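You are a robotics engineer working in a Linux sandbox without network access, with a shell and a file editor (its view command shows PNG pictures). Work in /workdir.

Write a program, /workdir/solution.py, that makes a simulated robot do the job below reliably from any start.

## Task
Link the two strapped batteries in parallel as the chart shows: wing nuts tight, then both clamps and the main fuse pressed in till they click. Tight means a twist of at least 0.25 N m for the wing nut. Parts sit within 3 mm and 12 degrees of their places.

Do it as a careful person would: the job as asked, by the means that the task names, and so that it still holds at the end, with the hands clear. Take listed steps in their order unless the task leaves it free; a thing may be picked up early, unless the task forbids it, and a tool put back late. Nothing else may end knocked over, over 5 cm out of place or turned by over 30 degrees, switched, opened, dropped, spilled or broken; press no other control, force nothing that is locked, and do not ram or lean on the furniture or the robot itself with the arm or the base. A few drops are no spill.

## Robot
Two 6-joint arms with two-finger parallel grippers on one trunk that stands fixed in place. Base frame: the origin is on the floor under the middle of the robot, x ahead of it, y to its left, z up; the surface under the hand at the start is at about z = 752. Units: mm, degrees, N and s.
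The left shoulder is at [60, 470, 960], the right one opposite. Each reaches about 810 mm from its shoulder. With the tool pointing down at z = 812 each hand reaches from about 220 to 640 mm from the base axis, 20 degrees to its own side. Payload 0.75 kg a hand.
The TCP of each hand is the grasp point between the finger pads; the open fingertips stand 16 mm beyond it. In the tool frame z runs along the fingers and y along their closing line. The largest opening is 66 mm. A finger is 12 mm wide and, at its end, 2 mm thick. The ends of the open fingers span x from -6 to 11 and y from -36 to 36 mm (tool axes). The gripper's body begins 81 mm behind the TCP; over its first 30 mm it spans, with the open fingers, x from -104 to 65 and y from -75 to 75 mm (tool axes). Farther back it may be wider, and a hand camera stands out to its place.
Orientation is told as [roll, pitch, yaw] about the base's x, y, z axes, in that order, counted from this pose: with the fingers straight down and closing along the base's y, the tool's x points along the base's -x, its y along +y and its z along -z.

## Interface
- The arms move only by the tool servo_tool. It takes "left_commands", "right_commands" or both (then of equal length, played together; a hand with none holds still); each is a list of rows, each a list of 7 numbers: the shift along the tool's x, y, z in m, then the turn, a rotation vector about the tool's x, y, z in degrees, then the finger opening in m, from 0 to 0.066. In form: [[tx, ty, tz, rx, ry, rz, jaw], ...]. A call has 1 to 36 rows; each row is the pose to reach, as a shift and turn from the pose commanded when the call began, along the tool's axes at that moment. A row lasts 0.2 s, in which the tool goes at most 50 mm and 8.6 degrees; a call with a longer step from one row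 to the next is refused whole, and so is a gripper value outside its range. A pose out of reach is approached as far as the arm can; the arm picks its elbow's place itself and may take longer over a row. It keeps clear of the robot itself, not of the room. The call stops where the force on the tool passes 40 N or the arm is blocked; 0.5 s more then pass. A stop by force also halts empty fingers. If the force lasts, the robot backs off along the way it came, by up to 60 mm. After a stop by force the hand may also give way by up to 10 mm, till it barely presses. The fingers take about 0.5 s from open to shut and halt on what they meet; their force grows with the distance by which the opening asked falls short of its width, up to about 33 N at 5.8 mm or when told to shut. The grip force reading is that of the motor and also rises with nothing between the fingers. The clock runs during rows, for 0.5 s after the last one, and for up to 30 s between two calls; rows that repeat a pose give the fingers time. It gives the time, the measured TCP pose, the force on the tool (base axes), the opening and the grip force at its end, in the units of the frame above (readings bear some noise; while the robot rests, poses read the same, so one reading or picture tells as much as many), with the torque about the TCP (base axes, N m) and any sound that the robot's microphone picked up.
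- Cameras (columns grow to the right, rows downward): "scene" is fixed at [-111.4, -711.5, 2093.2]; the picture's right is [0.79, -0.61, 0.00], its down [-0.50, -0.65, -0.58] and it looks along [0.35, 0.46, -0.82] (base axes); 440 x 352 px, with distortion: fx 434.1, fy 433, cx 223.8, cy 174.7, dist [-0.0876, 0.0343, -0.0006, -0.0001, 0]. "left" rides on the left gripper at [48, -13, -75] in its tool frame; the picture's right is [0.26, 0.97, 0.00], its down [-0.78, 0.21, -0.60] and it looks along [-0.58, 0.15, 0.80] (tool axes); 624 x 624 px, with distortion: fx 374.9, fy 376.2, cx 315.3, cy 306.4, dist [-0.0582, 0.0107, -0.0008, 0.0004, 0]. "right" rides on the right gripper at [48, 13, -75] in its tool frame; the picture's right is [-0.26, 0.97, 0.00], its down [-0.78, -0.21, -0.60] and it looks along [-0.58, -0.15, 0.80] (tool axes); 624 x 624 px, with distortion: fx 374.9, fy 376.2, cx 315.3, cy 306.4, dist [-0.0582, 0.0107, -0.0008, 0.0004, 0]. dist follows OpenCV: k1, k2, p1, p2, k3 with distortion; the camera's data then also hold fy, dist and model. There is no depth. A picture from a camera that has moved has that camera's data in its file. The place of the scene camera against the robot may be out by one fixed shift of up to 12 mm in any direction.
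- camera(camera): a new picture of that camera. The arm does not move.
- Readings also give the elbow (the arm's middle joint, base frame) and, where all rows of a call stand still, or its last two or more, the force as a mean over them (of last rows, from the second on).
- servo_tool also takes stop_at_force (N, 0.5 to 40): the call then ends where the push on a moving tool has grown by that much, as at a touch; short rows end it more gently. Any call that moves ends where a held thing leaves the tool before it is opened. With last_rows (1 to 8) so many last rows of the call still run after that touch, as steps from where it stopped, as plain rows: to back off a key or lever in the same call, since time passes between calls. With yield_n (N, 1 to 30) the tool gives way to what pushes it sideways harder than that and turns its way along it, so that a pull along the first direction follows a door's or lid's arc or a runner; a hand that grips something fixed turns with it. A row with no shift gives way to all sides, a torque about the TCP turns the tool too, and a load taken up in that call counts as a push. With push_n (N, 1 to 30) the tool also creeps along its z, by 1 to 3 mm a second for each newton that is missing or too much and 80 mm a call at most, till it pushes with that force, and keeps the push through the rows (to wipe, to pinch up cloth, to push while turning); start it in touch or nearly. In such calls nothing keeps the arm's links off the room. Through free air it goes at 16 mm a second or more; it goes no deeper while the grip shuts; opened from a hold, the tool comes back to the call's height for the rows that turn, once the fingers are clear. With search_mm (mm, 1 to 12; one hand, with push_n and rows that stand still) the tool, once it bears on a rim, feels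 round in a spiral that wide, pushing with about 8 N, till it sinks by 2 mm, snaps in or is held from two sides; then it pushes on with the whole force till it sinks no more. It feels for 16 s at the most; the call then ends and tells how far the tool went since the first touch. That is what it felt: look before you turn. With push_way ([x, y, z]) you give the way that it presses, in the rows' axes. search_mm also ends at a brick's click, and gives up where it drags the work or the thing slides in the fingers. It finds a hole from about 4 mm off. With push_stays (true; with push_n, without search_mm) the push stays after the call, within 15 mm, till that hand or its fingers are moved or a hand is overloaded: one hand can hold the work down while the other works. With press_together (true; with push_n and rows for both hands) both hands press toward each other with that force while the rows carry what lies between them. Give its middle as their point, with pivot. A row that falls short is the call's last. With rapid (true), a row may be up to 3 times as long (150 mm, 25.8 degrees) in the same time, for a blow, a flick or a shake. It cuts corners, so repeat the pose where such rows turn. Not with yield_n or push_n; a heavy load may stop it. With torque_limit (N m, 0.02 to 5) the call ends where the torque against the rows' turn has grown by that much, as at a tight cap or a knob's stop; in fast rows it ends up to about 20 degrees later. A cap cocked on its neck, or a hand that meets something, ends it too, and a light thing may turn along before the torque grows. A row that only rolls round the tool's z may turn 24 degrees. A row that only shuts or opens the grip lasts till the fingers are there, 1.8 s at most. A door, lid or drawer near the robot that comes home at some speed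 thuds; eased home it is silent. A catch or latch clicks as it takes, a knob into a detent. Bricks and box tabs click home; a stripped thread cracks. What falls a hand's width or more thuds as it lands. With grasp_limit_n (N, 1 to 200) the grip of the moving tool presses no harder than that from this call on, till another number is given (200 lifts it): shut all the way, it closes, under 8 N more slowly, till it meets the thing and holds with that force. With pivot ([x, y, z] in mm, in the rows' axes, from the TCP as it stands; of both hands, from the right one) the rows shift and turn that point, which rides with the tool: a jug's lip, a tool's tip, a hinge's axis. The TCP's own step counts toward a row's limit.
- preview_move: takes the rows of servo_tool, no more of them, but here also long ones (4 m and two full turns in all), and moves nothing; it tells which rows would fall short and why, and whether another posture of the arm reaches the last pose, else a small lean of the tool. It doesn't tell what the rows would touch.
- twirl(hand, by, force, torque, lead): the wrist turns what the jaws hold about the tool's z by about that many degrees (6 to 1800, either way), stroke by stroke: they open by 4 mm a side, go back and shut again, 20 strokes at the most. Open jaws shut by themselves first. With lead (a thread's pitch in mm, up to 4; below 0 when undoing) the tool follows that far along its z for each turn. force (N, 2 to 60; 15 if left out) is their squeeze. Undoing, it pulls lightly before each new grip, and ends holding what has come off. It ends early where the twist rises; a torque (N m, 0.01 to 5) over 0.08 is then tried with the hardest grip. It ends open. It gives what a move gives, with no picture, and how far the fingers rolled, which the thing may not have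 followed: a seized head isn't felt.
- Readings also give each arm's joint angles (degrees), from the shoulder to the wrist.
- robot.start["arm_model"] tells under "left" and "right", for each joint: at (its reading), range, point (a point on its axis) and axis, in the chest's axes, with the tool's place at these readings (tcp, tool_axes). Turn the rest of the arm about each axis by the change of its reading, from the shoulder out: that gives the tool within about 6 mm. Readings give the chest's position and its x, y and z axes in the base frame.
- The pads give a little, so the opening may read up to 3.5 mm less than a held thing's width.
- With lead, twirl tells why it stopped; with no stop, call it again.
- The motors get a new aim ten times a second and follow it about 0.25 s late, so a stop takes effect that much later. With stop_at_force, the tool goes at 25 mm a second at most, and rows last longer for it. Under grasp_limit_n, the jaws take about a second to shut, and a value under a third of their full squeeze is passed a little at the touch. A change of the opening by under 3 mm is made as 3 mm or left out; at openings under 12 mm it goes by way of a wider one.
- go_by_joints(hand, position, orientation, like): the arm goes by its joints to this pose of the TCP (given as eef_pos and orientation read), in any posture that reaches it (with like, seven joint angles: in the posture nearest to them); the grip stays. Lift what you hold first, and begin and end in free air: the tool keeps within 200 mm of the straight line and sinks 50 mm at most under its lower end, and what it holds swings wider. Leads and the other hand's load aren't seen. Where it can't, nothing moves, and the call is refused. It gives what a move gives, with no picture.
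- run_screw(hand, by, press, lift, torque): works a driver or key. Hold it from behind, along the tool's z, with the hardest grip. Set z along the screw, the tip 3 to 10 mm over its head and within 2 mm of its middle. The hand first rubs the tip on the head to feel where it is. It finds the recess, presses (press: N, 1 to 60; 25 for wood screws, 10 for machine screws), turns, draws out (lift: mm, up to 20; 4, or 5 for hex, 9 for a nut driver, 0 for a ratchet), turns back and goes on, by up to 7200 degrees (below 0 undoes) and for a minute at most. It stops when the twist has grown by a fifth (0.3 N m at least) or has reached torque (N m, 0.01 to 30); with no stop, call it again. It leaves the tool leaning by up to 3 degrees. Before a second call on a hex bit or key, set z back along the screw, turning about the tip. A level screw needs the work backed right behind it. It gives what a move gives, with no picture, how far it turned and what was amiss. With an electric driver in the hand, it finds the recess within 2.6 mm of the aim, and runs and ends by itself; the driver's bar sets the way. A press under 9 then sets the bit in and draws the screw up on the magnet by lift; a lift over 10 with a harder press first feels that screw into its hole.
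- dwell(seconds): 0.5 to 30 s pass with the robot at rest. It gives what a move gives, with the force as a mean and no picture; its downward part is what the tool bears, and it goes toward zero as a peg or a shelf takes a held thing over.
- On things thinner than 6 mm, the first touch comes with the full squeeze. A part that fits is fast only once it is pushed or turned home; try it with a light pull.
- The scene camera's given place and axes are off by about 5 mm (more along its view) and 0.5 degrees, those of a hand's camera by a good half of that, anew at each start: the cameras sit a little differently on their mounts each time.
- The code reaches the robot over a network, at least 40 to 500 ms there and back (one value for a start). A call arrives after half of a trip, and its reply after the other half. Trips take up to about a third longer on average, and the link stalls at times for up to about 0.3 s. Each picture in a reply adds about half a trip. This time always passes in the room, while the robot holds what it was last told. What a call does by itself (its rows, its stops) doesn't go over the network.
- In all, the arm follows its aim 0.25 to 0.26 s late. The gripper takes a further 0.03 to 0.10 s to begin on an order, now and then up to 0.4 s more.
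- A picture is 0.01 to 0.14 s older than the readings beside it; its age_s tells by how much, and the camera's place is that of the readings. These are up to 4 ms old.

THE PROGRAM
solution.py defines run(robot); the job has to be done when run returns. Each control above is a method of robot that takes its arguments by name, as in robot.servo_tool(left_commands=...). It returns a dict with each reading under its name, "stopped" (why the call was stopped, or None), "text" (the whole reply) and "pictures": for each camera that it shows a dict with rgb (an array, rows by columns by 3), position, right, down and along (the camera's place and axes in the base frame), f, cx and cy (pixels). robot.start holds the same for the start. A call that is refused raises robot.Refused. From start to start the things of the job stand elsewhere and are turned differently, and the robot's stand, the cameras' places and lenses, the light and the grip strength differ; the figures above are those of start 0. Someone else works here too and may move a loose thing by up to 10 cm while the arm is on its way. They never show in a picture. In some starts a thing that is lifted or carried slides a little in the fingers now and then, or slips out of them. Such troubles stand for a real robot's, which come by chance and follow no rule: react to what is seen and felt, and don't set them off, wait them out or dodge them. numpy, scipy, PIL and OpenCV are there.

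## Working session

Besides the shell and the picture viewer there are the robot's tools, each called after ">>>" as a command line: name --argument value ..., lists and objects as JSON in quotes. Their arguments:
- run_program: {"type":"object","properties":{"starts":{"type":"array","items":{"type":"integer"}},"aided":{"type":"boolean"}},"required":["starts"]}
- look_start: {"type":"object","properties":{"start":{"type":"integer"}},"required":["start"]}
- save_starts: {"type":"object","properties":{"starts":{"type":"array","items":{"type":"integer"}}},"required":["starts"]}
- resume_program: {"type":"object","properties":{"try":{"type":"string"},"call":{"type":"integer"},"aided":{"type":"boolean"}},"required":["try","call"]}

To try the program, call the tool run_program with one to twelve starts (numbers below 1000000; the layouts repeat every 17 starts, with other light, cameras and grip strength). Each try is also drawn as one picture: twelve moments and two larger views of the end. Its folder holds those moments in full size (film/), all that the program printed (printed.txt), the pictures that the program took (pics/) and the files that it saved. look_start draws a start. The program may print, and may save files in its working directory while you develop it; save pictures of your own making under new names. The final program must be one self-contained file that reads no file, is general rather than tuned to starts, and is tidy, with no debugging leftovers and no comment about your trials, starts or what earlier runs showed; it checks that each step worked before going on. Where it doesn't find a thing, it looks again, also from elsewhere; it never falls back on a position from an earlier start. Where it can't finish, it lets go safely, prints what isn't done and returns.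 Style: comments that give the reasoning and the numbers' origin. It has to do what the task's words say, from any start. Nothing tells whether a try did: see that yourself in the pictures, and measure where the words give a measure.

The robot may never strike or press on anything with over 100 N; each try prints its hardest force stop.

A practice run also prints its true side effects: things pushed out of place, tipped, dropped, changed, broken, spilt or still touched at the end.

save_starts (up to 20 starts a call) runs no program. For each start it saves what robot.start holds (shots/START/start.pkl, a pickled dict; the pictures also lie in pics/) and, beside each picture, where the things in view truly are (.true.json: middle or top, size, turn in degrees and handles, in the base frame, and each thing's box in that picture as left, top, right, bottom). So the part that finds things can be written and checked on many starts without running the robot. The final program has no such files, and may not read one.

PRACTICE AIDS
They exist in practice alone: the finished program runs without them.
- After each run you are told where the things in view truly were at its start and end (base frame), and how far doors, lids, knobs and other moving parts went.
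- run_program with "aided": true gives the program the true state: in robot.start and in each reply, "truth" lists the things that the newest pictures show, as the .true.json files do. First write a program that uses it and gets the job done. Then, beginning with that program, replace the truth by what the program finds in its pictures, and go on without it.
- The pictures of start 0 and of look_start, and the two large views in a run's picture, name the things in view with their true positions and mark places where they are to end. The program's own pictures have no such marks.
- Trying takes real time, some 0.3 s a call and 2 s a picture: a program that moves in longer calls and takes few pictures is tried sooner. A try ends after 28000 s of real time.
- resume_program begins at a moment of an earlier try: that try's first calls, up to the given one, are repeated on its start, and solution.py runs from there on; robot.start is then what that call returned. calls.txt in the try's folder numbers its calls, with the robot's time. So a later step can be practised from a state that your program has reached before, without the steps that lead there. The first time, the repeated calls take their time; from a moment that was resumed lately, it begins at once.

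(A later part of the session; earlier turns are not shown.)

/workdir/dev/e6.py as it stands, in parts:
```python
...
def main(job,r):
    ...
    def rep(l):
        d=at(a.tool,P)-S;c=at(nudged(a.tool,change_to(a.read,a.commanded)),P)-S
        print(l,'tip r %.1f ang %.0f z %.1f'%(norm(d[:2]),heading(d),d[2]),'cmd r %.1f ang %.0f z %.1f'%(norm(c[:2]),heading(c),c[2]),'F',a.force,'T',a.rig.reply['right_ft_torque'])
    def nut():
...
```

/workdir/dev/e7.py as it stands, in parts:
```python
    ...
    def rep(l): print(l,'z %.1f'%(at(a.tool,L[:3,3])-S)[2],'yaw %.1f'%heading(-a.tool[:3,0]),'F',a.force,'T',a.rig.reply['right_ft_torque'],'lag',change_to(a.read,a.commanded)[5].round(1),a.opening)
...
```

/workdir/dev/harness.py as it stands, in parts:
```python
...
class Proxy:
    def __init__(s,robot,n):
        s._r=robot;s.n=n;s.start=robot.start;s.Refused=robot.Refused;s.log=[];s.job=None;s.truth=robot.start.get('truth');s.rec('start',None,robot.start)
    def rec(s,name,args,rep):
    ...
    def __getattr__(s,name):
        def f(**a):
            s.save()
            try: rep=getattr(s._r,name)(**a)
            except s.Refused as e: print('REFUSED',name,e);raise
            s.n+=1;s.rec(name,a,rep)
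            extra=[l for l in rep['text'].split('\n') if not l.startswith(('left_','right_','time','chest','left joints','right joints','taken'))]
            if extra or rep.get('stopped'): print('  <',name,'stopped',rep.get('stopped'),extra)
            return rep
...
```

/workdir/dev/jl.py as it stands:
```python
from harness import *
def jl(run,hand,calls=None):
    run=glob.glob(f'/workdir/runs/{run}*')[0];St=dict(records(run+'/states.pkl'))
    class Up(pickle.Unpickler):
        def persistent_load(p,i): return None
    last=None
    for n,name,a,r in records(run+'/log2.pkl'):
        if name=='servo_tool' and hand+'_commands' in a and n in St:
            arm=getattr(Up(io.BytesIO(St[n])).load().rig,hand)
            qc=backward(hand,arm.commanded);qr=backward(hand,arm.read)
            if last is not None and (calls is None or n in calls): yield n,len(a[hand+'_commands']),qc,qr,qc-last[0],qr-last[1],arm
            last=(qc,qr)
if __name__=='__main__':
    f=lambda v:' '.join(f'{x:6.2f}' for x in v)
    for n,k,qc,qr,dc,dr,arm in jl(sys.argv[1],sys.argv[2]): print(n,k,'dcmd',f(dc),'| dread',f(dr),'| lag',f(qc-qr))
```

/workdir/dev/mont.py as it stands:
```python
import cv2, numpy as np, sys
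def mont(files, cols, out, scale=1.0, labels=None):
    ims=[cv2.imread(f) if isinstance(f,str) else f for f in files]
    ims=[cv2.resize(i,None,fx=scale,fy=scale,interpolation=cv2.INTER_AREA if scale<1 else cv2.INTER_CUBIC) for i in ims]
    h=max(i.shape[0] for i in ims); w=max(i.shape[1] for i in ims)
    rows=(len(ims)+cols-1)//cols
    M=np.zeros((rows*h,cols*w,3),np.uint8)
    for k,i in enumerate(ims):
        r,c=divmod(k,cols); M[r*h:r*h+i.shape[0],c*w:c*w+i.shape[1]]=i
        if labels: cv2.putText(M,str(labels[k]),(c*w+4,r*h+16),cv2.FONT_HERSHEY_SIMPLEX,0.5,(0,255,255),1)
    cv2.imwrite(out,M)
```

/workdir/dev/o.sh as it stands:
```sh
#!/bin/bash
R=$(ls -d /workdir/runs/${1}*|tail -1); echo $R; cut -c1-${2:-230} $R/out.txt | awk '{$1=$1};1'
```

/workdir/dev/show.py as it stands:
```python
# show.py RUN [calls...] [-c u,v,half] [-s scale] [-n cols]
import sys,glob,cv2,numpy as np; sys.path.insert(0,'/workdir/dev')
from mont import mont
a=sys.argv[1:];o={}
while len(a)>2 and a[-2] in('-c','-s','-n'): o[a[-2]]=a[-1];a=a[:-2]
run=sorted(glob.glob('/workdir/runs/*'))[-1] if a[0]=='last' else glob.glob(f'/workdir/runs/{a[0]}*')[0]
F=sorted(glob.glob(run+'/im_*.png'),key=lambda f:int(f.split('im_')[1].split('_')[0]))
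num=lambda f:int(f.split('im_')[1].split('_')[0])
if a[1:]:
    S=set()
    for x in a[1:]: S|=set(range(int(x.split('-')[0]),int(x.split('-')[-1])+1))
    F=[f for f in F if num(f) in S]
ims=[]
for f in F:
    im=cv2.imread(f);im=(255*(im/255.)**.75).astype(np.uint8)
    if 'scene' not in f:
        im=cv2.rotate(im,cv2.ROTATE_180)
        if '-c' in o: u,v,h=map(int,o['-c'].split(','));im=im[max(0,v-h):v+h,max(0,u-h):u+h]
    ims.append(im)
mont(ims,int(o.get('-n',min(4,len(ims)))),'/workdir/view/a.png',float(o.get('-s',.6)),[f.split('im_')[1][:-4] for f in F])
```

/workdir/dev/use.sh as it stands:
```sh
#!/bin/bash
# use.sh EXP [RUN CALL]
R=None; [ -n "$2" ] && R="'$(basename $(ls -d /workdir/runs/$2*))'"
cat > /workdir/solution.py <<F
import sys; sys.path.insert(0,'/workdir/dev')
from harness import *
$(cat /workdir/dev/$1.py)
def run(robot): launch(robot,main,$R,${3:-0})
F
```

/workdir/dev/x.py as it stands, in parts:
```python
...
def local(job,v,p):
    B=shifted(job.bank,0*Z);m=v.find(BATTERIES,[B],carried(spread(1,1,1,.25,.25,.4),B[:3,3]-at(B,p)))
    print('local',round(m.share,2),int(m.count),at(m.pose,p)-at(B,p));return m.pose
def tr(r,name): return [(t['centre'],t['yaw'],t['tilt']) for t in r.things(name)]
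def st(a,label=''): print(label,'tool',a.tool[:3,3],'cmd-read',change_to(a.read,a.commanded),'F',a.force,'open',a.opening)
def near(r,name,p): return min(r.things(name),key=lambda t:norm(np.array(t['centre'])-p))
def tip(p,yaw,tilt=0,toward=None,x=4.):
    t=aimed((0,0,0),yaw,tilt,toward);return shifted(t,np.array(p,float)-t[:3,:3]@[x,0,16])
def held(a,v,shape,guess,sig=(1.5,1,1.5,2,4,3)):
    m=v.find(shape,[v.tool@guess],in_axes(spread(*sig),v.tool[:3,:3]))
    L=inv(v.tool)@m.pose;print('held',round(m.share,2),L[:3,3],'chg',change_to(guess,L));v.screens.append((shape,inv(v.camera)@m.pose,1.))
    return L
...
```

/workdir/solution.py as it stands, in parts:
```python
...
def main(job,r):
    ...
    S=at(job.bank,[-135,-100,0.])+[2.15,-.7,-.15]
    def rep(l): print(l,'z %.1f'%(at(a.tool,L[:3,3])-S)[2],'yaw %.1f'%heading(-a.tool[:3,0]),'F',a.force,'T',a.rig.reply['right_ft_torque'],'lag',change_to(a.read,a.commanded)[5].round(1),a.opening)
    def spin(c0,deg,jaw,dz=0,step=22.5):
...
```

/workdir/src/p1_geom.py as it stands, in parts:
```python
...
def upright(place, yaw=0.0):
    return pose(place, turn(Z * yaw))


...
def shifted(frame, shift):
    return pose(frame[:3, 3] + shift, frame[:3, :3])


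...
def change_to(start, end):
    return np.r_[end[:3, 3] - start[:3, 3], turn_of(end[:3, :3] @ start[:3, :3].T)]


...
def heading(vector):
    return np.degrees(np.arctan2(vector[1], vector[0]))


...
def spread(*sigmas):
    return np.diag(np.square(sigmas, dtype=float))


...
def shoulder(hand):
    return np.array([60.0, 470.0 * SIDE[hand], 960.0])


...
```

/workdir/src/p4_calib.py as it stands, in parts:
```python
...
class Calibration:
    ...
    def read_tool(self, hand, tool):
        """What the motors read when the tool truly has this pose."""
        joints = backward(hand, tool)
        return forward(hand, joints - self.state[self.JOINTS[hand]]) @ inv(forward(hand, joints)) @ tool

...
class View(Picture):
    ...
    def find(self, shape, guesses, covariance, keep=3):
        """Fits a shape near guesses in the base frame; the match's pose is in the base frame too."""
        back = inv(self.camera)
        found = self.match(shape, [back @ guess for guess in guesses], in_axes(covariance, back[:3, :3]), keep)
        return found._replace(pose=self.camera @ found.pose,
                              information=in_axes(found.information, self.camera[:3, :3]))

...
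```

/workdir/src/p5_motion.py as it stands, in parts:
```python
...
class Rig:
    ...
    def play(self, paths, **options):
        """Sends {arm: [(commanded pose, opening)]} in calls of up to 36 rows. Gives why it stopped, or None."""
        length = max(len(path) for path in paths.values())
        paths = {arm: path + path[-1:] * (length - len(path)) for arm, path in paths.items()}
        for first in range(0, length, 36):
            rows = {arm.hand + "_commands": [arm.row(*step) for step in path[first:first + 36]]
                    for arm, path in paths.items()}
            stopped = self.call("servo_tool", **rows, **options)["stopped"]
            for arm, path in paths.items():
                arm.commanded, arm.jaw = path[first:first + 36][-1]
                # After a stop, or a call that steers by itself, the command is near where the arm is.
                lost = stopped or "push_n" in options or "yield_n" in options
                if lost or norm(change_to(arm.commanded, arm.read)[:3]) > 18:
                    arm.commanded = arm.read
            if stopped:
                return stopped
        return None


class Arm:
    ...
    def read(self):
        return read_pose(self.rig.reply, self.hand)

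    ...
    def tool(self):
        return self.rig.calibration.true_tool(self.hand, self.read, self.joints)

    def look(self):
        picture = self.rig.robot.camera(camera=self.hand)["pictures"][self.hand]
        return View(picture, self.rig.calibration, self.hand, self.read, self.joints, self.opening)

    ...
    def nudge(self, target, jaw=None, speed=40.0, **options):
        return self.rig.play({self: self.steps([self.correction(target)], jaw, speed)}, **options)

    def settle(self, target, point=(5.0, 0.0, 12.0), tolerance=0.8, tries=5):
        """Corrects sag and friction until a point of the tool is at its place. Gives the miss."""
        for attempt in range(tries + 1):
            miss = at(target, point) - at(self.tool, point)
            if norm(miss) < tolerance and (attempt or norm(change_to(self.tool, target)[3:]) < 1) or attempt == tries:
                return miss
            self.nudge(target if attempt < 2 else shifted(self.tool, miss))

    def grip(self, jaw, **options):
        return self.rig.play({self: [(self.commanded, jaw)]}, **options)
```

```bash
cd /workdir; dev/o.sh; python3 dev/show.py last 126-300 -s .8 -n 6 -c 312,400,160
```

```text
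/workdir/runs/013_start0
[126 t118] < preview_move stopped None ['every row is in reach']
[126 t118] every row is in reach
[127 t119] REFUSED servo_tool row 1 steps farther than a row can; nothing moved
[127 t119] row 1 steps farther than a row can; nothing moved
[128 t124] turn z 0.9 yaw -28.7 F [2.3 5. 5.3] T [-0.35, 0.28, 0.06] lag -1.2 36.9
[129 t129] turn z 1.3 yaw -28.8 F [2.5 6.6 4.5] T [-0.39, 0.31, 0.05] lag -1.1 36.7
[130 t134] turn z -0.2 yaw -28.5 F [1. 3.4 3.2] T [-0.26, 0.24, 0.15] lag -1.4 36.5
[131 t139] turn z -0.1 yaw -28.5 F [0.9 4.3 6.7] T [-0.42, 0.21, 0.1] lag -1.4 36.5
[132 t144] turn z -0.9 yaw -28.5 F [2.5 5.4 5.3] T [-0.33, 0.27, 0.19] lag -1.4 36.5
[133 t149] turn z -2.1 yaw -28.7 F [1.6 3.4 5.8] T [-0.34, 0.17, 0.24] lag -1.2 36.1
[134 t154] turn z -1.9 yaw -28.7 F [1.2 3. 5.9] T [-0.22, 0.21, 0.08] lag -1.2 14.8
[135 t160] turn z -2.3 yaw -29.7 F [2.7 1.5 5.9] T [-0.23, 0.07, 0.1] lag -0.2 14.8
[136 t165] turn z -3.2 yaw -28.7 F [9.5 9.6 4.4] T [-0.29, 0.14, 0.83] lag -1.2 23.2
[137 t165] < servo_tool stopped stopped in row 11 (right hand): the held thing left the tool; the commanded pose is now the measured one ['stopped in row 11 (right hand): the held thing left the tool; the commanded pose is now t
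[138 t171] 9 z -4.5 yaw 132.3 F [1.1 3. 0.5] T [-0.06, 0.01, 0.01] lag -0.6 0.0
[139 t172] 9 z -6.2 yaw 112.5 F [1.7 3.9 1. ] T [-0.07, 0.06, 0.02] lag -0.8 0.0
[140 t172] 9 z -7.8 yaw 92.4 F [3.3 4.4 0.1] T [-0.03, 0.0, 0.04] lag -0.7 0.0
[141 t173] 9 z -9.9 yaw 72.4 F [2.5 5.7 0.4] T [-0.06, 0.02, 0.03] lag -0.7 0.0
[142 t174] 9 z -10.0 yaw 52.4 F [ 3.1 5.8 -0.2] T [-0.03, 0.03, 0.02] lag -0.7 0.0
[143 t175] 9 z -10.2 yaw 32.5 F [ 3.8 6.7 -0.5] T [-0.05, 0.01, 0.07] lag -0.7 0.0
[144 t176] 9 z -8.8 yaw 12.2 F [3. 7.8 1.1] T [-0.08, 0.05, 0.05] lag -0.5 0.0
[145 t176] 9 z -8.7 yaw -7.6 F [ 1.8 2.5 -1.1] T [0.07, 0.03, 0.03] lag -0.7 0.0
[146 t177] 9 z -8.5 yaw -27.9 F [ 0. 2.3 -0.9] T [0.09, 0.03, 0.05] lag -0.4 0.0
[147 t177] < servo_tool stopped stopped in row 7 (right hand): the force on the tool passed its limit at 64 N (the readings are from after the stop); the commanded pose is now the measured one ['stops so far: 1, the hardest at 6
[148 t179] < servo_tool stopped None ['stops so far: 1, the hardest at 64 N']
[148 t180] 10 z -11.9 yaw 31.4 F [1.9 4.9 0.7] T [-0.06, -0.03, 0.02] lag -0.5 0.0
[149 t180] < servo_tool stopped None ['stops so far: 1, the hardest at 64 N']
[149 t181] 10 z -12.3 yaw 11.6 F [2.3 6.1 0.2] T [-0.01, -0.01, 0.03] lag -0.7 0.0
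[150 t181] < servo_tool stopped None ['stops so far: 1, the hardest at 64 N']
[150 t182] 10 z -12.3 yaw -8.1 F [ 2. 5.8 -0.4] T [-0.03, 0.01, 0.05] lag -0.9 0.0
[151 t182] < servo_tool stopped None ['stops so far: 1, the hardest at 64 N']
[151 t183] 10 z -12.1 yaw -28.6 F [ 2.1 4.8 -0.3] T [0.0, 0.06, 0.03] lag -0.4 0.0
[152 t183] < servo_tool stopped None ['stops so far: 1, the hardest at 64 N']
[152 t183] 10 z -11.2 yaw -48.9 F [2.7 4.8 0. ] T [-0.02, 0.02, 0.0] lag -0.1 0.0
[153 t183] < servo_tool stopped None ['stops so far: 1, the hardest at 64 N']
[153 t184] 10 z -10.5 yaw -68.7 F [3.5 4.4 0.3] T [-0.03, 0.02, -0.03] lag -0.3 0.0
[154 t184] < servo_tool stopped None ['stops so far: 1, the hardest at 64 N']
[154 t185] 10 z -11.1 yaw -88.7 F [ 1.8 4.6 -0.6] T [-0.01, 0.03, 0.04] lag -0.3 0.0
[155 t185] < servo_tool stopped None ['stops so far: 1, the hardest at 64 N']
[155 t186] 10 z -11.4 yaw -108.7 F [2.1 4.7 0.2] T [-0.01, 0.05, 0.02] lag -0.3 0.0
[156 t186] < servo_tool stopped None ['right hand out of reach, approached as far as the arm can: row 1 (row 1: joint 6 at its end (1 is at the shoulder); short by 3.0 mm and 20.0 degrees)', 'stops so far: 1, the hardest at 64 N
[156 t186] 10 z -11.1 yaw -109.1 F [-0.4 0.2 -1.5] T [0.05, -0.02, 0.05] lag -19.9 0.0
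[157 t186] < servo_tool stopped None ['stops so far: 1, the hardest at 64 N']
[158 t190] < servo_tool stopped None ['stops so far: 1, the hardest at 64 N']
[158 t190] 11 z -5.3 yaw 51.2 F [-2.6 -4.2 -0.5] T [-0.09, -0.05, 0.09] lag 0.0 0.0
[159 t190] < servo_tool stopped None ['stops so far: 1, the hardest at 64 N']
[159 t191] 11 z -9.3 yaw 31.3 F [2.2 3.8 1.6] T [-0.02, 0.03, -0.02] lag -0.1 0.0
[160 t191] < servo_tool stopped None ['stops so far: 1, the hardest at 64 N']
[160 t192] 11 z -12.9 yaw 11.4 F [ 2.2 5. -0.6] T [-0.04, 0.02, 0.04] lag -0.2 0.0
[161 t192] < servo_tool stopped None ['stops so far: 1, the hardest at 64 N']
[161 t193] 11 z -13.0 yaw -8.5 F [2.6 5.4 0.8] T [-0.06, 0.0, 0.08] lag -0.3 0.0
[162 t193] < servo_tool stopped None ['stops so far: 1, the hardest at 64 N']
[162 t193] 11 z -12.5 yaw -28.7 F [ 3.6 5.1 -1.1] T [0.07, 0.02, 0.01] lag -0.0 0.0
[163 t193] < servo_tool stopped None ['stops so far: 1, the hardest at 64 N']
[163 t194] 11 z -12.4 yaw -49.0 F [2.6 5.1 0. ] T [-0.02, 0.03, 0.07] lag 0.3 0.0
[164 t194] < servo_tool stopped None ['stops so far: 1, the hardest at 64 N']
[164 t195] 11 z -11.3 yaw -68.9 F [2.2 3.7 0.1] T [-0.04, 0.07, 0.05] lag 0.2 0.0
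[165 t195] < servo_tool stopped None ['stops so far: 1, the hardest at 64 N']
[165 t196] 11 z -11.6 yaw -89.1 F [2.4 5.7 0. ] T [-0.01, 0.05, 0.05] lag 0.4 0.0
[166 t196] < servo_tool stopped None ['stops so far: 1, the hardest at 64 N']
[166 t196] 11 z -11.6 yaw -108.8 F [ 1. 2. -0.1] T [-0.01, 0.01, 0.05] lag 0.1 0.0
[167 t196] < servo_tool stopped stopped in row 6 (right hand): the force on the tool passed its limit at 48 N (the readings are from after the stop); the commanded pose is now the measured one ['stops so far: 2, the hardest at 6
[168 t198] < servo_tool stopped None ['stops so far: 2, the hardest at 64 N']
[168 t199] 12 z -14.6 yaw -64.1 F [1.9 4.5 0.4] T [-0.07, 0.0, 0.02] lag 0.0 0.0
[169 t199] < servo_tool stopped None ['stops so far: 2, the hardest at 64 N']
[169 t200] 12 z -14.2 yaw -84.5 F [ 2.7 4.4 -0.4] T [-0.03, 0.06, 0.03] lag 0.4 0.0
[170 t200] < servo_tool stopped None ['stops so far: 2, the hardest at 64 N']
[170 t201] 12 z -14.1 yaw -104.8 F [ 1.8 3.9 -0.4] T [-0.05, 0.0, 0.05] lag 0.7 0.0
[171 t201] < servo_tool stopped None ['right hand out of reach, approached as far as the arm can: row 1 (row 1: joint 6 at its end (1 is at the shoulder); short by 2.0 mm and 10.0 degrees)', 'stops so far: 2, the hardest at 64 N
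[171 t202] 12 z -14.0 yaw -114.6 F [ 2.7 5.1 -0.5] T [0.0, 0.06, 0.02] lag -9.5 0.0
[172 t202] < servo_tool stopped None ['right hand out of reach, approached as far as the arm can: row 1 (row 1: joint 6 at its end (1 is at the shoulder); short by 3.0 mm and 20.0 degrees)', 'stops so far: 2, the hardest at 64 N
[172 t202] 12 z -14.0 yaw -114.6 F [ 0.9 3.3 -0.2] T [0.02, 0.0, 0.05] lag -29.5 0.0
[173 t202] < servo_tool stopped None ['right hand out of reach, approached as far as the arm can: row 1 (row 1: joint 6 at its end (1 is at the shoulder); short by 2.0 mm and 20.0 degrees)', 'stops so far: 2, the hardest at 64 N
[173 t203] 12 z -13.6 yaw -114.8 F [ 2. 4.2 -0.4] T [-0.05, 0.03, 0.05] lag -49.3 0.0
[174 t203] < servo_tool stopped None ['right hand out of reach, approached as far as the arm can: row 1 (row 1: joint 6 at its end (1 is at the shoulder); short by 2.0 mm and 20.0 degrees)', 'stops so far: 2, the hardest at 64 N
[174 t204] 12 z -14.0 yaw -114.8 F [ 2.5 5.2 -0.8] T [-0.01, 0.01, 0.02] lag -69.3 0.0
[175 t204] < servo_tool stopped None ['right hand out of reach, approached as far as the arm can: row 1 (row 1: joint 6 at its end (1 is at the shoulder); short by 3.0 mm and 20.0 degrees)', 'stops so far: 2, the hardest at 64 N
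[175 t205] 12 z -14.2 yaw -114.9 F [ 1.2 2.2 -2.2] T [0.03, -0.07, 0.11] lag -89.2 0.0
[176 t205] < servo_tool stopped None ['right hand out of reach, approached as far as the arm can: row 1 (row 1: joint 6 at its end (1 is at the shoulder); short by 2.0 mm and 20.0 degrees)', 'stops so far: 2, the hardest at 64 N
[176 t206] 12 z -14.6 yaw -115.5 F [ 1.1 4. -1.6] T [0.0, -0.04, 0.03] lag -108.7 0.0
[177 t206] < servo_tool stopped None ['stops so far: 2, the hardest at 64 N']
[178 t209] < servo_tool stopped None ['stops so far: 2, the hardest at 64 N']
[178 t210] 13 z -9.7 yaw 44.2 F [-2.2 -4.3 -1.7] T [-0.06, -0.03, 0.03] lag 0.0 0.0
[179 t210] < servo_tool stopped None ['stops so far: 2, the hardest at 64 N']
[179 t210] 13 z -8.7 yaw 24.8 F [-0.6 -4.2 -1.2] T [0.06, -0.06, 0.02] lag -0.6 0.0
[180 t210] < servo_tool stopped None ['stops so far: 2, the hardest at 64 N']
[180 t211] 13 z -8.6 yaw 5.0 F [0.2 0.8 1.3] T [-0.05, 0.02, 0.06] lag -0.8 0.0
[181 t211] < servo_tool stopped None ['stops so far: 2, the hardest at 64 N']
[181 t212] 13 z -12.3 yaw -15.0 F [2. 3.3 0.8] T [-0.02, 0.02, 0.03] lag -0.8 0.0
[182 t212] < servo_tool stopped None ['stops so far: 2, the hardest at 64 N']
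[182 t213] 13 z -15.4 yaw -35.0 F [1.1 5.2 0.3] T [0.06, 0.03, 0.02] lag -0.8 0.0
[183 t213] < servo_tool stopped None ['stops so far: 2, the hardest at 64 N']
[183 t214] 13 z -15.8 yaw -55.2 F [ 2.3 4.9 -0.2] T [-0.08, -0.02, 0.03] lag -0.6 0.0
[184 t214] < servo_tool stopped None ['stops so far: 2, the hardest at 64 N']
[184 t214] 13 z -15.9 yaw -75.1 F [ 2.1 4.6 -0.2] T [-0.03, 0.01, 0.05] lag -0.7 0.0
[185 t214] < servo_tool stopped None ['stops so far: 2, the hardest at 64 N']
[185 t215] 13 z -15.2 yaw -95.3 F [3. 4.9 0.3] T [0.0, 0.03, 0.04] lag -0.5 0.0
[186 t215] < servo_tool stopped None ['stops so far: 2, the hardest at 64 N']
[186 t216] 13 z -15.8 yaw -114.9 F [ 1.7 2.3 -1.6] T [0.0, -0.05, 0.03] lag -1.0 0.0
[187 t216] {'name': 'wing nut', 'centre': [285.0, -30.0, 937.0], 'size': [38.0, 17.0, 23.0], 'yaw': 64.0, 'tilt': 0, 'foot_top_z': [925.0, 948.0]}
[188 t216] < servo_tool stopped None ['right hand out of reach, approached as far as the arm can: row 1 (row 1: joint 6 at its end (1 is at the shoulder); short by 3.0 mm and 6.0 degrees)', 'stops so far: 2, the hardest at 64 N'
[188 t217] tight z -15.6 yaw -115.1 F [ 1.2 1.2 -0.5] T [0.03, -0.04, 0.04] lag -5.7 0.0
[189 t217] < servo_tool stopped None ['right hand out of reach, approached as far as the arm can: row 1 (row 1: joint 6 at its end (1 is at the shoulder); short by 2.0 mm and 5.0 degrees)', 'stops so far: 2, the hardest at 64 N'
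[189 t218] tight z -15.5 yaw -115.1 F [ 3. 3.8 -0.8] T [-0.04, -0.01, 0.08] lag -10.7 0.0
[190 t218] < servo_tool stopped None ['right hand out of reach, approached as far as the arm can: row 1 (row 1: joint 6 at its end (1 is at the shoulder); short by 1.0 mm and 5.0 degrees)', 'stops so far: 2, the hardest at 64 N'
[190 t218] tight z -15.2 yaw -115.4 F [2.5 3.8 0.2] T [-0.05, 0.02, 0.04] lag -15.5 0.0
[191 t218] < servo_tool stopped None ['right hand out of reach, approached as far as the arm can: row 1 (row 1: joint 6 at its end (1 is at the shoulder); short by 2.0 mm and 5.0 degrees)', 'stops so far: 2, the hardest at 64 N'
[191 t219] tight z -15.0 yaw -115.5 F [2.4 4.7 1. ] T [-0.06, 0.0, 0.06] lag -20.4 0.0
[192 t219] 64.0 [([185.0, -173.0, 886.0], 23.0, 25), ([282.0, -50.0, 929.0], -102.0, 0)]
[193 t219] < servo_tool stopped None ['right hand out of reach, approached as far as the arm can: row 1 (row 1: joint 6 at its end (1 is at the shoulder); short by 1.0 mm and 5.0 degrees)', 'stops so far: 2, the hardest at 64 N'
[193 t220] tight z -14.8 yaw -116.3 F [ 1.2 2.6 -1.1] T [0.06, -0.06, -0.05] lag -24.6 0.0
[194 t220] < servo_tool stopped None ['right hand out of reach, approached as far as the arm can: row 1 (row 1: joint 6 at its end (1 is at the shoulder); short by 1.0 mm and 5.0 degrees)', 'stops so far: 2, the hardest at 64 N'
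[194 t221] tight z -14.8 yaw -116.3 F [0.5 2.7 0.2] T [0.04, -0.06, -0.02] lag -29.6 0.0
[195 t221] < servo_tool stopped None ['right hand out of reach, approached as far as the arm can: row 1 (row 1: joint 6 at its end (1 is at the shoulder); short by 2.0 mm and 5.0 degrees)', 'stops so far: 2, the hardest at 64 N'
[195 t222] tight z -15.0 yaw -116.5 F [ 2.3 2.3 -0.5] T [0.08, -0.05, 0.1] lag -34.4 0.0
[196 t222] < servo_tool stopped None ['right hand out of reach, approached as far as the arm can: row 1 (row 1: joint 6 at its end (1 is at the shoulder); short by 1.0 mm and 5.0 degrees)', 'stops so far: 2, the hardest at 64 N'
[196 t222] tight z -15.6 yaw -116.7 F [1.1 4.7 0.7] T [-0.1, 0.02, 0.08] lag -39.2 0.0
[197 t222] 64.0 [([185.0, -173.0, 886.0], 23.0, 25), ([282.0, -50.0, 929.0], -102.0, 0)]
[198 t222] < servo_tool stopped None ['right hand out of reach, approached as far as the arm can: row 1 (row 1: joint 6 at its end (1 is at the shoulder); short by 1.0 mm and 5.0 degrees)', 'stops so far: 2, the hardest at 64 N'
[198 t223] tight z -15.5 yaw -116.9 F [ 0.4 3.3 -1.7] T [0.03, -0.04, 0.02] lag -44.0 0.0
[199 t223] < servo_tool stopped None ['right hand out of reach, approached as far as the arm can: row 1 (row 1: joint 6 at its end (1 is at the shoulder); short by 1.0 mm and 5.0 degrees)', 'stops so far: 2, the hardest at 64 N'
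[199 t224] tight z -15.6 yaw -117.2 F [-0.2 5. 0.3] T [-0.07, -0.01, 0.0] lag -48.7 0.0
[200 t224] < servo_tool stopped None ['right hand out of reach, approached as far as the arm can: row 1 (row 1: joint 6 at its end (1 is at the shoulder); short by 2.0 mm and 5.0 degrees)', 'stops so far: 2, the hardest at 64 N'
[200 t225] tight z -15.6 yaw -117.5 F [-0.1 3.9 0.2] T [-0.04, 0.02, 0.07] lag -53.4 0.0
[201 t225] < servo_tool stopped None ['right hand out of reach, approached as far as the arm can: row 1 (row 1: joint 6 at its end (1 is at the shoulder); short by 1.0 mm and 5.0 degrees)', 'stops so far: 2, the hardest at 64 N'
[201 t226] tight z -15.4 yaw -117.8 F [ 0. 2.4 -1.3] T [0.05, -0.05, 0.06] lag -58.2 0.0
[202 t226] 64.0 [([185.0, -173.0, 886.0], 23.0, 25), ([282.0, -50.0, 929.0], -102.0, 0)]
[202 t226] real 188
```

View /workdir/view/a.png

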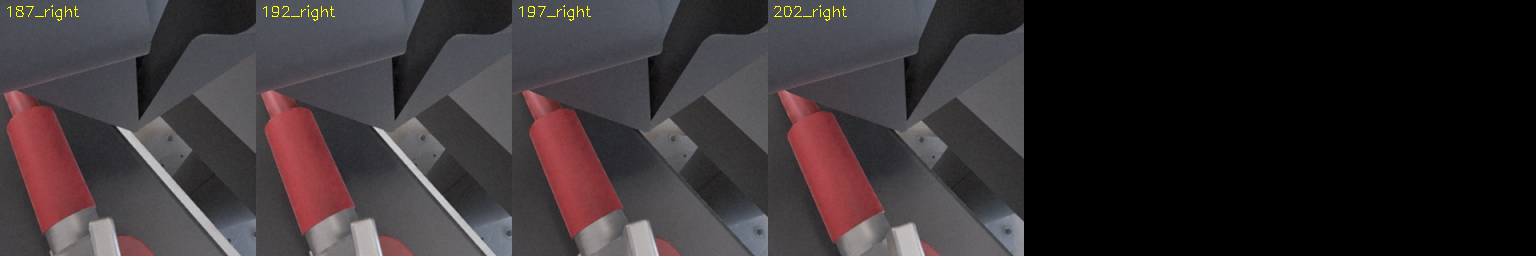

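```bash
cd /workdir
python3 - <<'E'
s=open('/workdir/dev/harness.py').read()
s=s.replace("""'right joints','taken'))]
            if extra or rep.get('stopped'): print('  <',name,'stopped',rep.get('stopped'),extra)""","""'right joints','taken','stops so far'))]
            if extra: print('  <',name,' | '.join(extra))
            if s.strict and name=='servo_tool' and (rep.get('stopped') and not ('stop_at_force' in a or 'torque_limit' in a or 'search_mm' in a) or 'out of reach' in rep['text']): raise RuntimeError('strict')""").replace("s._r=robot;","s.strict=False;s._r=robot;")
open('/workdir/dev/harness.py','w').write(s)
E
cat > dev/o.sh <<'E'
#!/bin/bash
R=$(ls -d /workdir/runs/${1}*|tail -1); echo $R; cut -c1-${2:-230} $R/out.txt | awk '{$1=$1};1' | grep -v '^File\|^\^\|^~' | head -${3:-70}
E
cat > dev/e8.py <<'E'
from x import *
def main(job,r):
    a=job.right;r.strict=True;tilt=40
    N=upright((363,-319,740),14);yaw=104
    a.go(shifted(a.tool,Z*40),tip((363,-319,1020),yaw,20),tip((363,-335,790),yaw,tilt),jaw=54)
    m=a.look().find(NUT,[N],spread(3,3,3,.3,.3,4));N=m.pose;print(m.share,N[:3,3],heading(N[:3,0]))
    yaw=heading(N[:3,0])+90;G=tip(at(N,Z*14.5)+way(yaw)*2,yaw,tilt,x=5)
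    a.nudge(shifted(G,Z*8));print(a.settle(G,(4,0,16),1.));v=a.look();N=v.find(NUT,[N],spread(1,1,1,.3,.3,2)).pose
    L=inv(a.tool)@N;a.grip(0);st(a,'grip')
    a.go(shifted(G,Z*30));L=held(a,a.look(),NUT,L)
    p=np.array([135,-100,0.]);B=job.bank;h=heading(at(B,p)-shoulder('right'))
    def T(dz): return upright(at(B,p+Z*dz),h+12-90)@inv(L)
    a.go(shifted(G,Z*250),T(60),T(28));v=a.look();L=held(a,v,NUT,L);B=local(job,v,p);print(a.joints)
    print(a.settle(T(17),L[:3,3],.8));v=a.look();L=held(a,v,NUT,L);B=local(job,v,p);print('nut',at(inv(B)@a.tool,L[:3,3])-p,near(r,'wing nut',at(B,p)))
    job.L,job.B=L,B
    a.settle(shifted(T(16),way(h+60)*2.5),L[:3,3],.8);print('nut',at(inv(B)@a.tool,L[:3,3])-p)
    job.rig.play({a:[(a.commanded,0)]*3},push_n=8,search_mm=5,push_way=[float(x) for x in -a.commanded[2,:3]]);st(a)
    v=a.look();L=held(a,v,NUT,L);B=local(job,v,p);print('nut',at(inv(B)@a.tool,L[:3,3])-p,near(r,'wing nut',at(B,p)))
E
dev/use.sh e8 009 86
```

```text
(no output)
```

>>> resume_program --try "runs/009_start0" --call 86 --aided true

```text
start 0: the program ran to its end; ended at 107 s after 26 calls; force stops 0; side effects: twin red nut1 is still touched; picture: runs/014_start0/film.png
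truly, at the start (base frame, mm): red ring lug middle [266.0, -259.0, 746.0], turned -95.0 degrees; red ring lug middle [331.0, -409.0, 746.0], turned 141.0 degrees; black ring lug middle [315.0, 541.0, 746.0], turned -69.0 degrees; black ring lug middle [296.0, 379.0, 746.0], turned 55.0 degrees; wing nut middle [365.0, -215.0, 751.0], turned -33.0 degrees; wing nut middle [363.0, -319.0, 751.0], turned 14.0 degrees; red push-on clamp middle [630.0, -429.0, 752.0], turned 174.0 degrees; wing nut middle [411.0, 356.0, 751.0], turned -22.0 degrees; wing nut middle [363.0, 401.0, 751.0], turned 5.0 degrees; black push-on clamp middle [607.0, 566.0, 752.0], turned 5.0 degrees; main fuse middle [583.0, 501.0, 759.0], turned -3.0 degrees; red link middle [275.0, -344.0, 745.0]
truly, at the end (base frame, mm): red ring lug middle [302.0, 151.0, 929.0], turned -127.0 degrees; red ring lug middle [277.0, -11.0, 929.0], turned 109.0 degrees; black ring lug middle [315.0, 541.0, 746.0], turned -69.0 degrees; black ring lug middle [296.0, 379.0, 746.0], turned 55.0 degrees; wing nut middle [555.0, -30.0, 944.0], turned -36.0 degrees; red push-on clamp middle [630.0, -429.0, 752.0], turned 174.0 degrees; wing nut middle [411.0, 356.0, 751.0], turned -22.0 degrees; wing nut middle [363.0, 401.0, 751.0], turned 5.0 degrees; black push-on clamp middle [607.0, 566.0, 752.0], turned 5.0 degrees; main fuse middle [583.0, 501.0, 759.0], turned -3.0 degrees; battery chart middle [789.0, 70.0, 1003.0], turned -90.0 degrees; red link middle [264.0, 74.0, 925.0]; black link middle [331.0, 457.0, 745.0]; black feed middle [497.0, 467.0, 745.0]; red feed middle [491.0, -332.0, 745.0]; fuse rest middle [583.0, 499.0, 746.0], turned -3.0 degrees
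```

```bash
cd /workdir; dev/o.sh "" 400; python3 dev/show.py last 87-300 -s .55 -n 6 -c 312,400,224
```

```text
/workdir/runs/014_start0
[88 t79] 0.803047201535611 [ 365.39 -318.81 739.97] 13.614290304673679
[93 t83] [-0.15 -0.02 0.4 ]
[95 t84] grip tool [ 366.23 -323.23 769.58] cmd-read [-1.11 -5.37 -0.78 -0.77 -0.05 -0.36] F [-1.5 -0.2 0.8] open 36.9
[97 t85] held 0.75 [15.03 0.24 25.96] chg [-0.67 0.32 0.26 -0.26 -0.22 0.8 ]
[99 t89] held 0.67 [15.58 0.36 25.45] chg [ 0.55 0.12 -0.51 -0.86 0.04 -0.58]
[99 t89] local 0.85 52 [ 0.22 -0.75 0.4 ]
[99 t89] [ 38.2 39.3 54. 14.5 49.5 -24.6]
[104 t93] [ 0.13 0.03 -5.11]
[105 t93] held 0.67 [13.53 0.29 27.04] chg [-2.05 -0.07 1.59 -0.12 -7.92 -0.38]
[105 t93] local 0.83 48 [ 0.22 -0.76 0.04]
[105 t93] nut [ 1.43 2.01 22.53] {'name': 'wing nut', 'centre': [555.0, -29.0, 957.0], 'size': [38.0, 17.0, 23.0], 'yaw': -36.0, 'tilt': 7, 'foot_top_z': [944.0, 969.0]}
[110 t97] nut [-0.34 2.47 14.35]
[111 t97] < servo_tool the right tool went since the first touch: [-0.3, -2.8, -2.0] | stopped in row 3 (right hand): it sank and bears again, or is held from two sides; the commanded pose is now the measured one
[111 t106] tool [553.1 -30.54 962.57] cmd-read [0. 0. 0. 0. 0. 0.] F [-0.3 -0.4 4.6] open 36.9
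[112 t106] held 0.77 [13.64 0.29 27.4 ] chg [0.11 0. 0.36 0.57 0.42 1.14]
[112 t106] local 0.87 26 [ 0.74 -0.29 -0.29]
[112 t106] nut [ 0.36 0.45 10.32] {'name': 'wing nut', 'centre': [555.0, -30.0, 944.0], 'size': [38.0, 17.0, 23.0], 'yaw': -36.0, 'tilt': 0, 'foot_top_z': [933.0, 956.0]}
[112 t106] real 61
```

View /workdir/view/a.png

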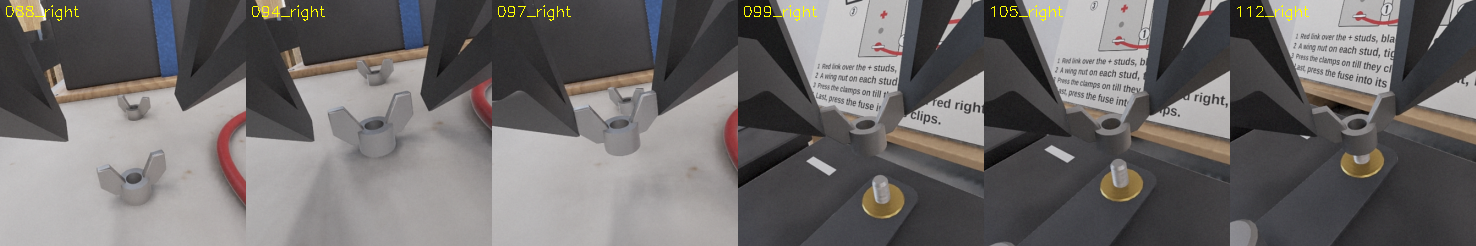

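```bash
cd /workdir; sed -i "s/'| lag',f(qc-qr))/'| lag',f(qc-qr),'z %.1f'%arm.tool[2,3],arm.force)/" dev/jl.py; python3 dev/jl.py 014 right | cut -c1-230 | sed 's/  */ /g'
```

```text
89 1 dcmd 2.23 4.58 0.69 4.35 -4.92 -3.34 | dread 1.79 4.55 0.74 4.45 -4.63 -3.77 | lag -0.53 -0.36 1.23 -0.69 -1.12 0.02 z 778.1 [ 1. -0.1 0.8]
90 1 dcmd 0.42 1.39 -0.27 0.54 -0.98 -0.73 | dread 0.25 1.25 0.07 0.67 -1.15 -0.71 | lag -0.36 -0.21 0.89 -0.81 -0.94 0.00 z 769.7 [0.2 0. 1.3]
91 1 dcmd 0.16 0.11 -0.34 -0.18 0.20 0.02 | dread 0.21 0.11 0.02 0.06 -0.06 -0.03 | lag -0.42 -0.21 0.53 -1.05 -0.68 0.05 z 769.0 [-1.1 -0.4 1.7]
92 1 dcmd -0.03 -0.02 -0.37 -0.28 0.24 0.40 | dread 0.13 -0.01 -0.18 -0.27 -0.06 0.15 | lag -0.57 -0.23 0.34 -1.06 -0.39 0.30 z 769.0 [-2.2 -0.6 0.4]
93 1 dcmd -0.05 -0.08 -0.23 -0.24 0.20 0.30 | dread -0.03 0.05 -0.38 -0.38 0.27 0.27 | lag -0.59 -0.35 0.49 -0.92 -0.46 0.33 z 769.6 [-2.6 0.1 1.4]
95 1 dcmd 0.00 0.00 0.00 0.00 0.00 0.00 | dread -0.01 0.01 -0.03 -0.20 0.11 0.05 | lag -0.58 -0.37 0.52 -0.72 -0.57 0.28 z 769.6 [-1.5 -0.2 0.8]
96 1 dcmd 0.44 -4.97 0.14 -1.68 3.40 4.22 | dread 0.35 -3.61 -0.03 -1.37 3.22 3.84 | lag -0.49 -1.73 0.70 -1.03 -0.39 0.65 z 793.9 [ 0.6 -0.6 -2.7]
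98 16 dcmd 34.99 14.40 -68.43 -38.63 -5.55 118.04 | dread 34.41 13.11 -69.15 -38.88 -4.86 118.28 | lag 0.10 -0.43 1.42 -0.79 -1.08 0.41 z 983.4 [0.9 0.6 1.1]
100 1 dcmd 0.36 -0.23 3.14 -1.70 -3.36 1.56 | dread 0.19 -0.00 2.96 -1.89 -3.34 1.60 | lag 0.27 -0.66 1.60 -0.59 -1.10 0.38 z 967.5 [0.6 1.2 1.4]
101 1 dcmd 0.17 -0.32 0.32 0.23 -0.07 -0.12 | dread 0.06 0.05 0.39 0.42 -0.22 -0.25 | lag 0.39 -1.03 1.53 -0.79 -0.96 0.50 z 964.7 [1.7 1.3 1.1]
102 1 dcmd 0.09 -0.17 -0.54 -0.23 0.67 0.34 | dread 0.06 -0.05 0.09 -0.02 0.16 0.05 | lag 0.42 -1.16 0.90 -0.99 -0.45 0.79 z 964.2 [ 0.8 1.2 -1.1]
103 1 dcmd 0.01 0.06 -1.04 -0.20 0.96 0.30 | dread -0.02 0.06 -0.59 -0.16 1.04 0.09 | lag 0.45 -1.16 0.45 -1.03 -0.53 1.00 z 965.6 [-3.7 -3. -1.1]
104 1 dcmd 0.02 0.42 -1.43 -0.21 0.98 0.31 | dread 0.02 -0.07 -1.35 -0.18 0.98 0.22 | lag 0.45 -0.67 0.37 -1.06 -0.53 1.08 z 974.2 [-4.6 -3.7 -1.9]
106 1 dcmd 0.97 6.80 -14.07 -4.70 13.96 4.87 | dread 1.25 6.72 -14.49 -5.06 13.95 5.63 | lag 0.17 -0.59 0.79 -0.71 -0.53 0.31 z 971.7 [-6.6 -5.9 -1.6]
107 1 dcmd -0.29 0.25 0.04 0.27 0.16 -0.58 | dread 0.02 0.55 -0.62 -0.00 0.58 -0.59 | lag -0.14 -0.89 1.46 -0.44 -0.95 0.32 z 968.6 [-6.1 -4.6 -1.6]
108 1 dcmd -0.27 -0.16 0.36 0.17 -0.17 -0.34 | dread -0.18 0.17 -0.24 0.16 0.22 -0.05 | lag -0.24 -1.21 2.05 -0.43 -1.33 0.03 z 968.0 [-2. -1.2 -0.6]
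109 1 dcmd -0.13 -0.15 0.24 0.08 -0.07 -0.16 | dread -0.10 -0.00 0.20 0.13 -0.16 -0.25 | lag -0.27 -1.36 2.09 -0.48 -1.24 0.13 z 967.0 [2.7 2.2 1.3]
110 1 dcmd -0.05 -0.14 0.03 0.02 0.12 -0.04 | dread -0.07 0.04 -0.03 0.05 0.11 -0.00 | lag -0.25 -1.54 2.15 -0.51 -1.23 0.09 z 966.6 [-1.9 -0.2 -0.7]
111 3 dcmd 0.03 -0.14 2.19 0.93 -2.59 -0.43 | dread -0.22 -1.69 4.34 0.42 -3.82 -0.34 | lag 0.00 0.00 0.00 0.00 0.00 0.00 z 962.6 [-0.3 -0.4 4.6]
```

```bash
cd /workdir
cat > dev/e9.py <<'E'
from x import *
def main(job,r):
    a=job.right;r.strict=True;tilt=40
    S=at(job.B,[135,-100,0.]);h=heading(S-shoulder('right'));F=np.c_[way(h+180),way(h+90),Z];P=np.array([5,0,16.])
    def rep(l): print(l,'tip',F.T@(at(a.tool,P)-S),'F',F.T@a.force)
    def nut():
        v=a.look();t=near(r,'wing nut',S);print('nut',t['foot_top_z'][0]-922,'a',(h+180-t['yaw'])%180)
    def T(rho,s,z): return tip(S+F@[rho,s,z],h,tilt,x=5)
    a.grip(50);a.go(shifted(a.tool,Z*25-25*way(h)),jaw=50);a.go(T(35,14,45),jaw=0);nut()
    zb=11.2;Z0=15
    a.go(T(32,15,zb+Z0));rep('start')
    for p in ((10,15),(-9,15),(32,15),(32,-27),(9,-25),(13,-5),(10,13),(4,17),(-9,15)):
        a.go(T(*p,zb+Z0));rep(p)
    nut()
    cyc=((32,15),(34,-10),(30,-27),(9,-27),(9,-18),(12,-8),(13,2),(11,11),(7,17),(0,17),(-9,15),(-9,15))
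    for k in range(4):
        zb-=.625
        job.rig.play({a:[(job.rig.calibration.read_tool('right',T(*p,zb+Z0)),0) for p in cyc]});rep('cycle');nut()
E
dev/use.sh e9 014 112
```

```text
(no output)
```

>>> resume_program --try "runs/014_start0" --call 112 --aided true

```text
start 0: the program ran to its end; ended at 118 s after 16 calls; force stops 0; side effects: twin red nut1 is still touched; twin red nut1 does not stay where it was left; picture: runs/015_start0/film.png
truly, at the start (base frame, mm): red ring lug middle [266.0, -259.0, 746.0], turned -95.0 degrees; red ring lug middle [331.0, -409.0, 746.0], turned 141.0 degrees; black ring lug middle [315.0, 541.0, 746.0], turned -69.0 degrees; black ring lug middle [296.0, 379.0, 746.0], turned 55.0 degrees; wing nut middle [365.0, -215.0, 751.0], turned -33.0 degrees; wing nut middle [363.0, -319.0, 751.0], turned 14.0 degrees; red push-on clamp middle [630.0, -429.0, 752.0], turned 174.0 degrees; wing nut middle [411.0, 356.0, 751.0], turned -22.0 degrees; wing nut middle [363.0, 401.0, 751.0], turned 5.0 degrees; black push-on clamp middle [607.0, 566.0, 752.0], turned 5.0 degrees; main fuse middle [583.0, 501.0, 759.0], turned -3.0 degrees; red link middle [275.0, -344.0, 745.0]
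truly, at the end (base frame, mm): red ring lug middle [302.0, 151.0, 929.0], turned -127.0 degrees; red ring lug middle [277.0, -11.0, 929.0], turned 109.0 degrees; black ring lug middle [315.0, 541.0, 746.0], turned -69.0 degrees; black ring lug middle [296.0, 379.0, 746.0], turned 55.0 degrees; wing nut middle [365.0, -215.0, 751.0], turned -33.0 degrees; wing nut middle [486.0, 41.0, 943.0], turned 0.0 degrees; red push-on clamp middle [630.0, -429.0, 752.0], turned 174.0 degrees; wing nut middle [411.0, 356.0, 751.0], turned -22.0 degrees; wing nut middle [363.0, 401.0, 751.0], turned 5.0 degrees; black push-on clamp middle [607.0, 566.0, 752.0], turned 5.0 degrees; main fuse middle [583.0, 501.0, 759.0], turned -3.0 degrees; red link middle [264.0, 74.0, 925.0]; battery chart middle [789.0, 70.0, 1003.0], turned -90.0 degrees; black link middle [331.0, 457.0, 745.0]; black feed middle [497.0, 467.0, 745.0]; fuse rest middle [583.0, 499.0, 746.0], turned -3.0 degrees
EXCEPTION
```

```bash
cd /workdir; dev/o.sh "" 300; python3 dev/show.py last 113-300 -s .7 -n 6 -c 312,400,160
```

```text
/workdir/runs/015_start0
[116 t109] nut 11.0 a 77.74965888298539
[117 t110] start tip [31.61 11.85 35.63] F [-0.56 0.03 0.8 ]
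[118 t111] (10, 15) tip [12.69 12.79 28.6 ] F [ 5.77 -0.61 -1.4 ]
[119 t112] (-9, 15) tip [-6.95 13.74 30.93] F [ 9.05 -0.23 0.5 ]
[120 t113] (32, 15) tip [30.15 14.12 17.6 ] F [-6.95 -0.17 -0.2 ]
[121 t114] (32, -27) tip [ 32.45 -27.54 17.34] F [-7.07 -1.09 -0.4 ]
[122 t114] (9, -25) tip [ 12.08 -28.39 29.51] F [ 5.99 -0.55 -0.6 ]
[123 t115] (13, -5) tip [ 12.06 -17.77 25.42] F [-5.21 -3.17 4.2 ]
[124 t116] (10, 13) tip [ 13.2 -16.62 25.63] F [ 6.58 -5.12 -1.9 ]
[125 t117] (4, 17) tip [ 6.54 -19.97 25.8 ] F [ 14.4 -12.08 -1. ]
[126 t118] (-9, 15) tip [-6.73 99.92 32.59] F [1.48 1.05 0.6 ]
[127 t118] nut 4.0 a 40.749658882985386
[127 t118] REFUSED servo_tool row 1 steps farther than a row can; nothing moved
Traceback (most recent call last):
self.reply = getattr(self.robot, name)(**arguments)
try: rep=getattr(s._r,name)(**a)
Refused: row 1 steps farther than a row can; nothing moved

The above exception was the direct cause of the following exception:

Traceback (most recent call last):
main(r.job,r)
job.rig.play({a:[(job.rig.calibration.read_tool('right',T(*p,zb+Z0)),0) for p in cyc]});rep('cycle');nut()
stopped = self.call("servo_tool", **rows, **options)["stopped"]
raise Trouble(f"the robot refused a move: {refusal}") from refusal
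lib.Trouble: the robot refused a move: row 1 steps farther than a row can; nothing moved

[127 t118] real 15
```

View /workdir/view/a.png

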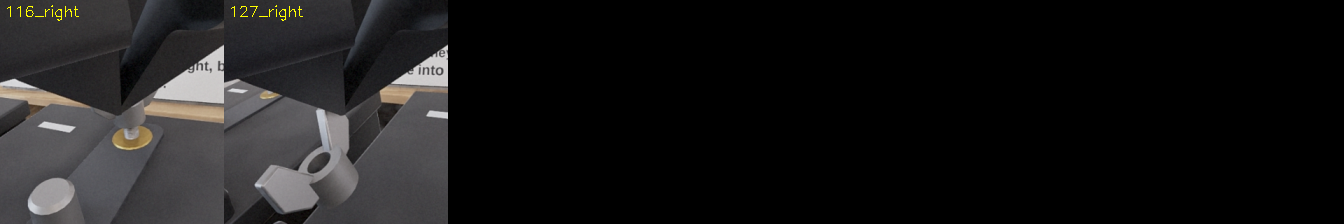

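```bash
cd /workdir
python3 - <<'E'
s=open('/workdir/src/p5_motion.py').read()
a=s.index('                # After a stop, or');b=s.index('            if stopped:\n                return stopped')
s=s[:a]+'''                # After a stop the robot takes the measured pose as the commanded one; after a call that
                # steers by itself or falls short, the command is near where the arm is.
                short = f"{arm.hand} hand out of reach" in self.reply["text"]
                if stopped or short or "push_n" in options or "yield_n" in options:
                    arm.commanded = arm.read
'''+s[b:]
open('/workdir/src/p5_motion.py','w').write(s)
E
cat > dev/e7.py <<'E'
from x import *
def main(job,r):
    a=job.right;r.strict=True;P=np.array([4,0,16.])
    S=at(job.bank,[-135,-100,0.])+[2.15,-.7,-.15]
    def rep(l): print(l,'tip',at(a.tool,P)-S,'yaw %.1f'%heading(-a.tool[:3,0]),'F',a.force,'T',a.rig.reply['right_ft_torque'],'lag',change_to(a.read,a.commanded)[5].round(1),a.opening)
    def C(yaw,z): return job.rig.calibration.read_tool('right',tip(S+Z*z,yaw))
    a.grip(48);zb=8.7
    for k in range(14):
        z=zb+17;p=[(C(y,z),48) for y in np.linspace(-30,150,9)];p+=[(C(150,z),48),(C(150,z),0)];zb-=.625
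        if k<10:
            p+=[(C(y,z),0) for y in np.linspace(150,-30,9)];job.rig.play({a:p},rapid=True)
            if k%3==0: rep('turn')
            assert a.opening>35
            continue
        job.rig.play({a:p},rapid=True);y=150
        while y>-30:
            y-=15;job.rig.play({a:[(C(y,z),0)]},rapid=True)
            if a.rig.reply['right_ft_torque'][2]>.17: break
        else: rep(k);continue
        break
    rep('seat %d'%k);a.look();print(near(r,'wing nut',S),tr(r,'red ring lug'))
    for j in range(12):
        y-=5;job.rig.play({a:[(C(y,z),0)]});rep('tight')
        if j%4==3: a.look();print(near(r,'wing nut',S)['yaw'],tr(r,'red ring lug'))
E
dev/use.sh e7 011 125
```

```text
(no output)
```

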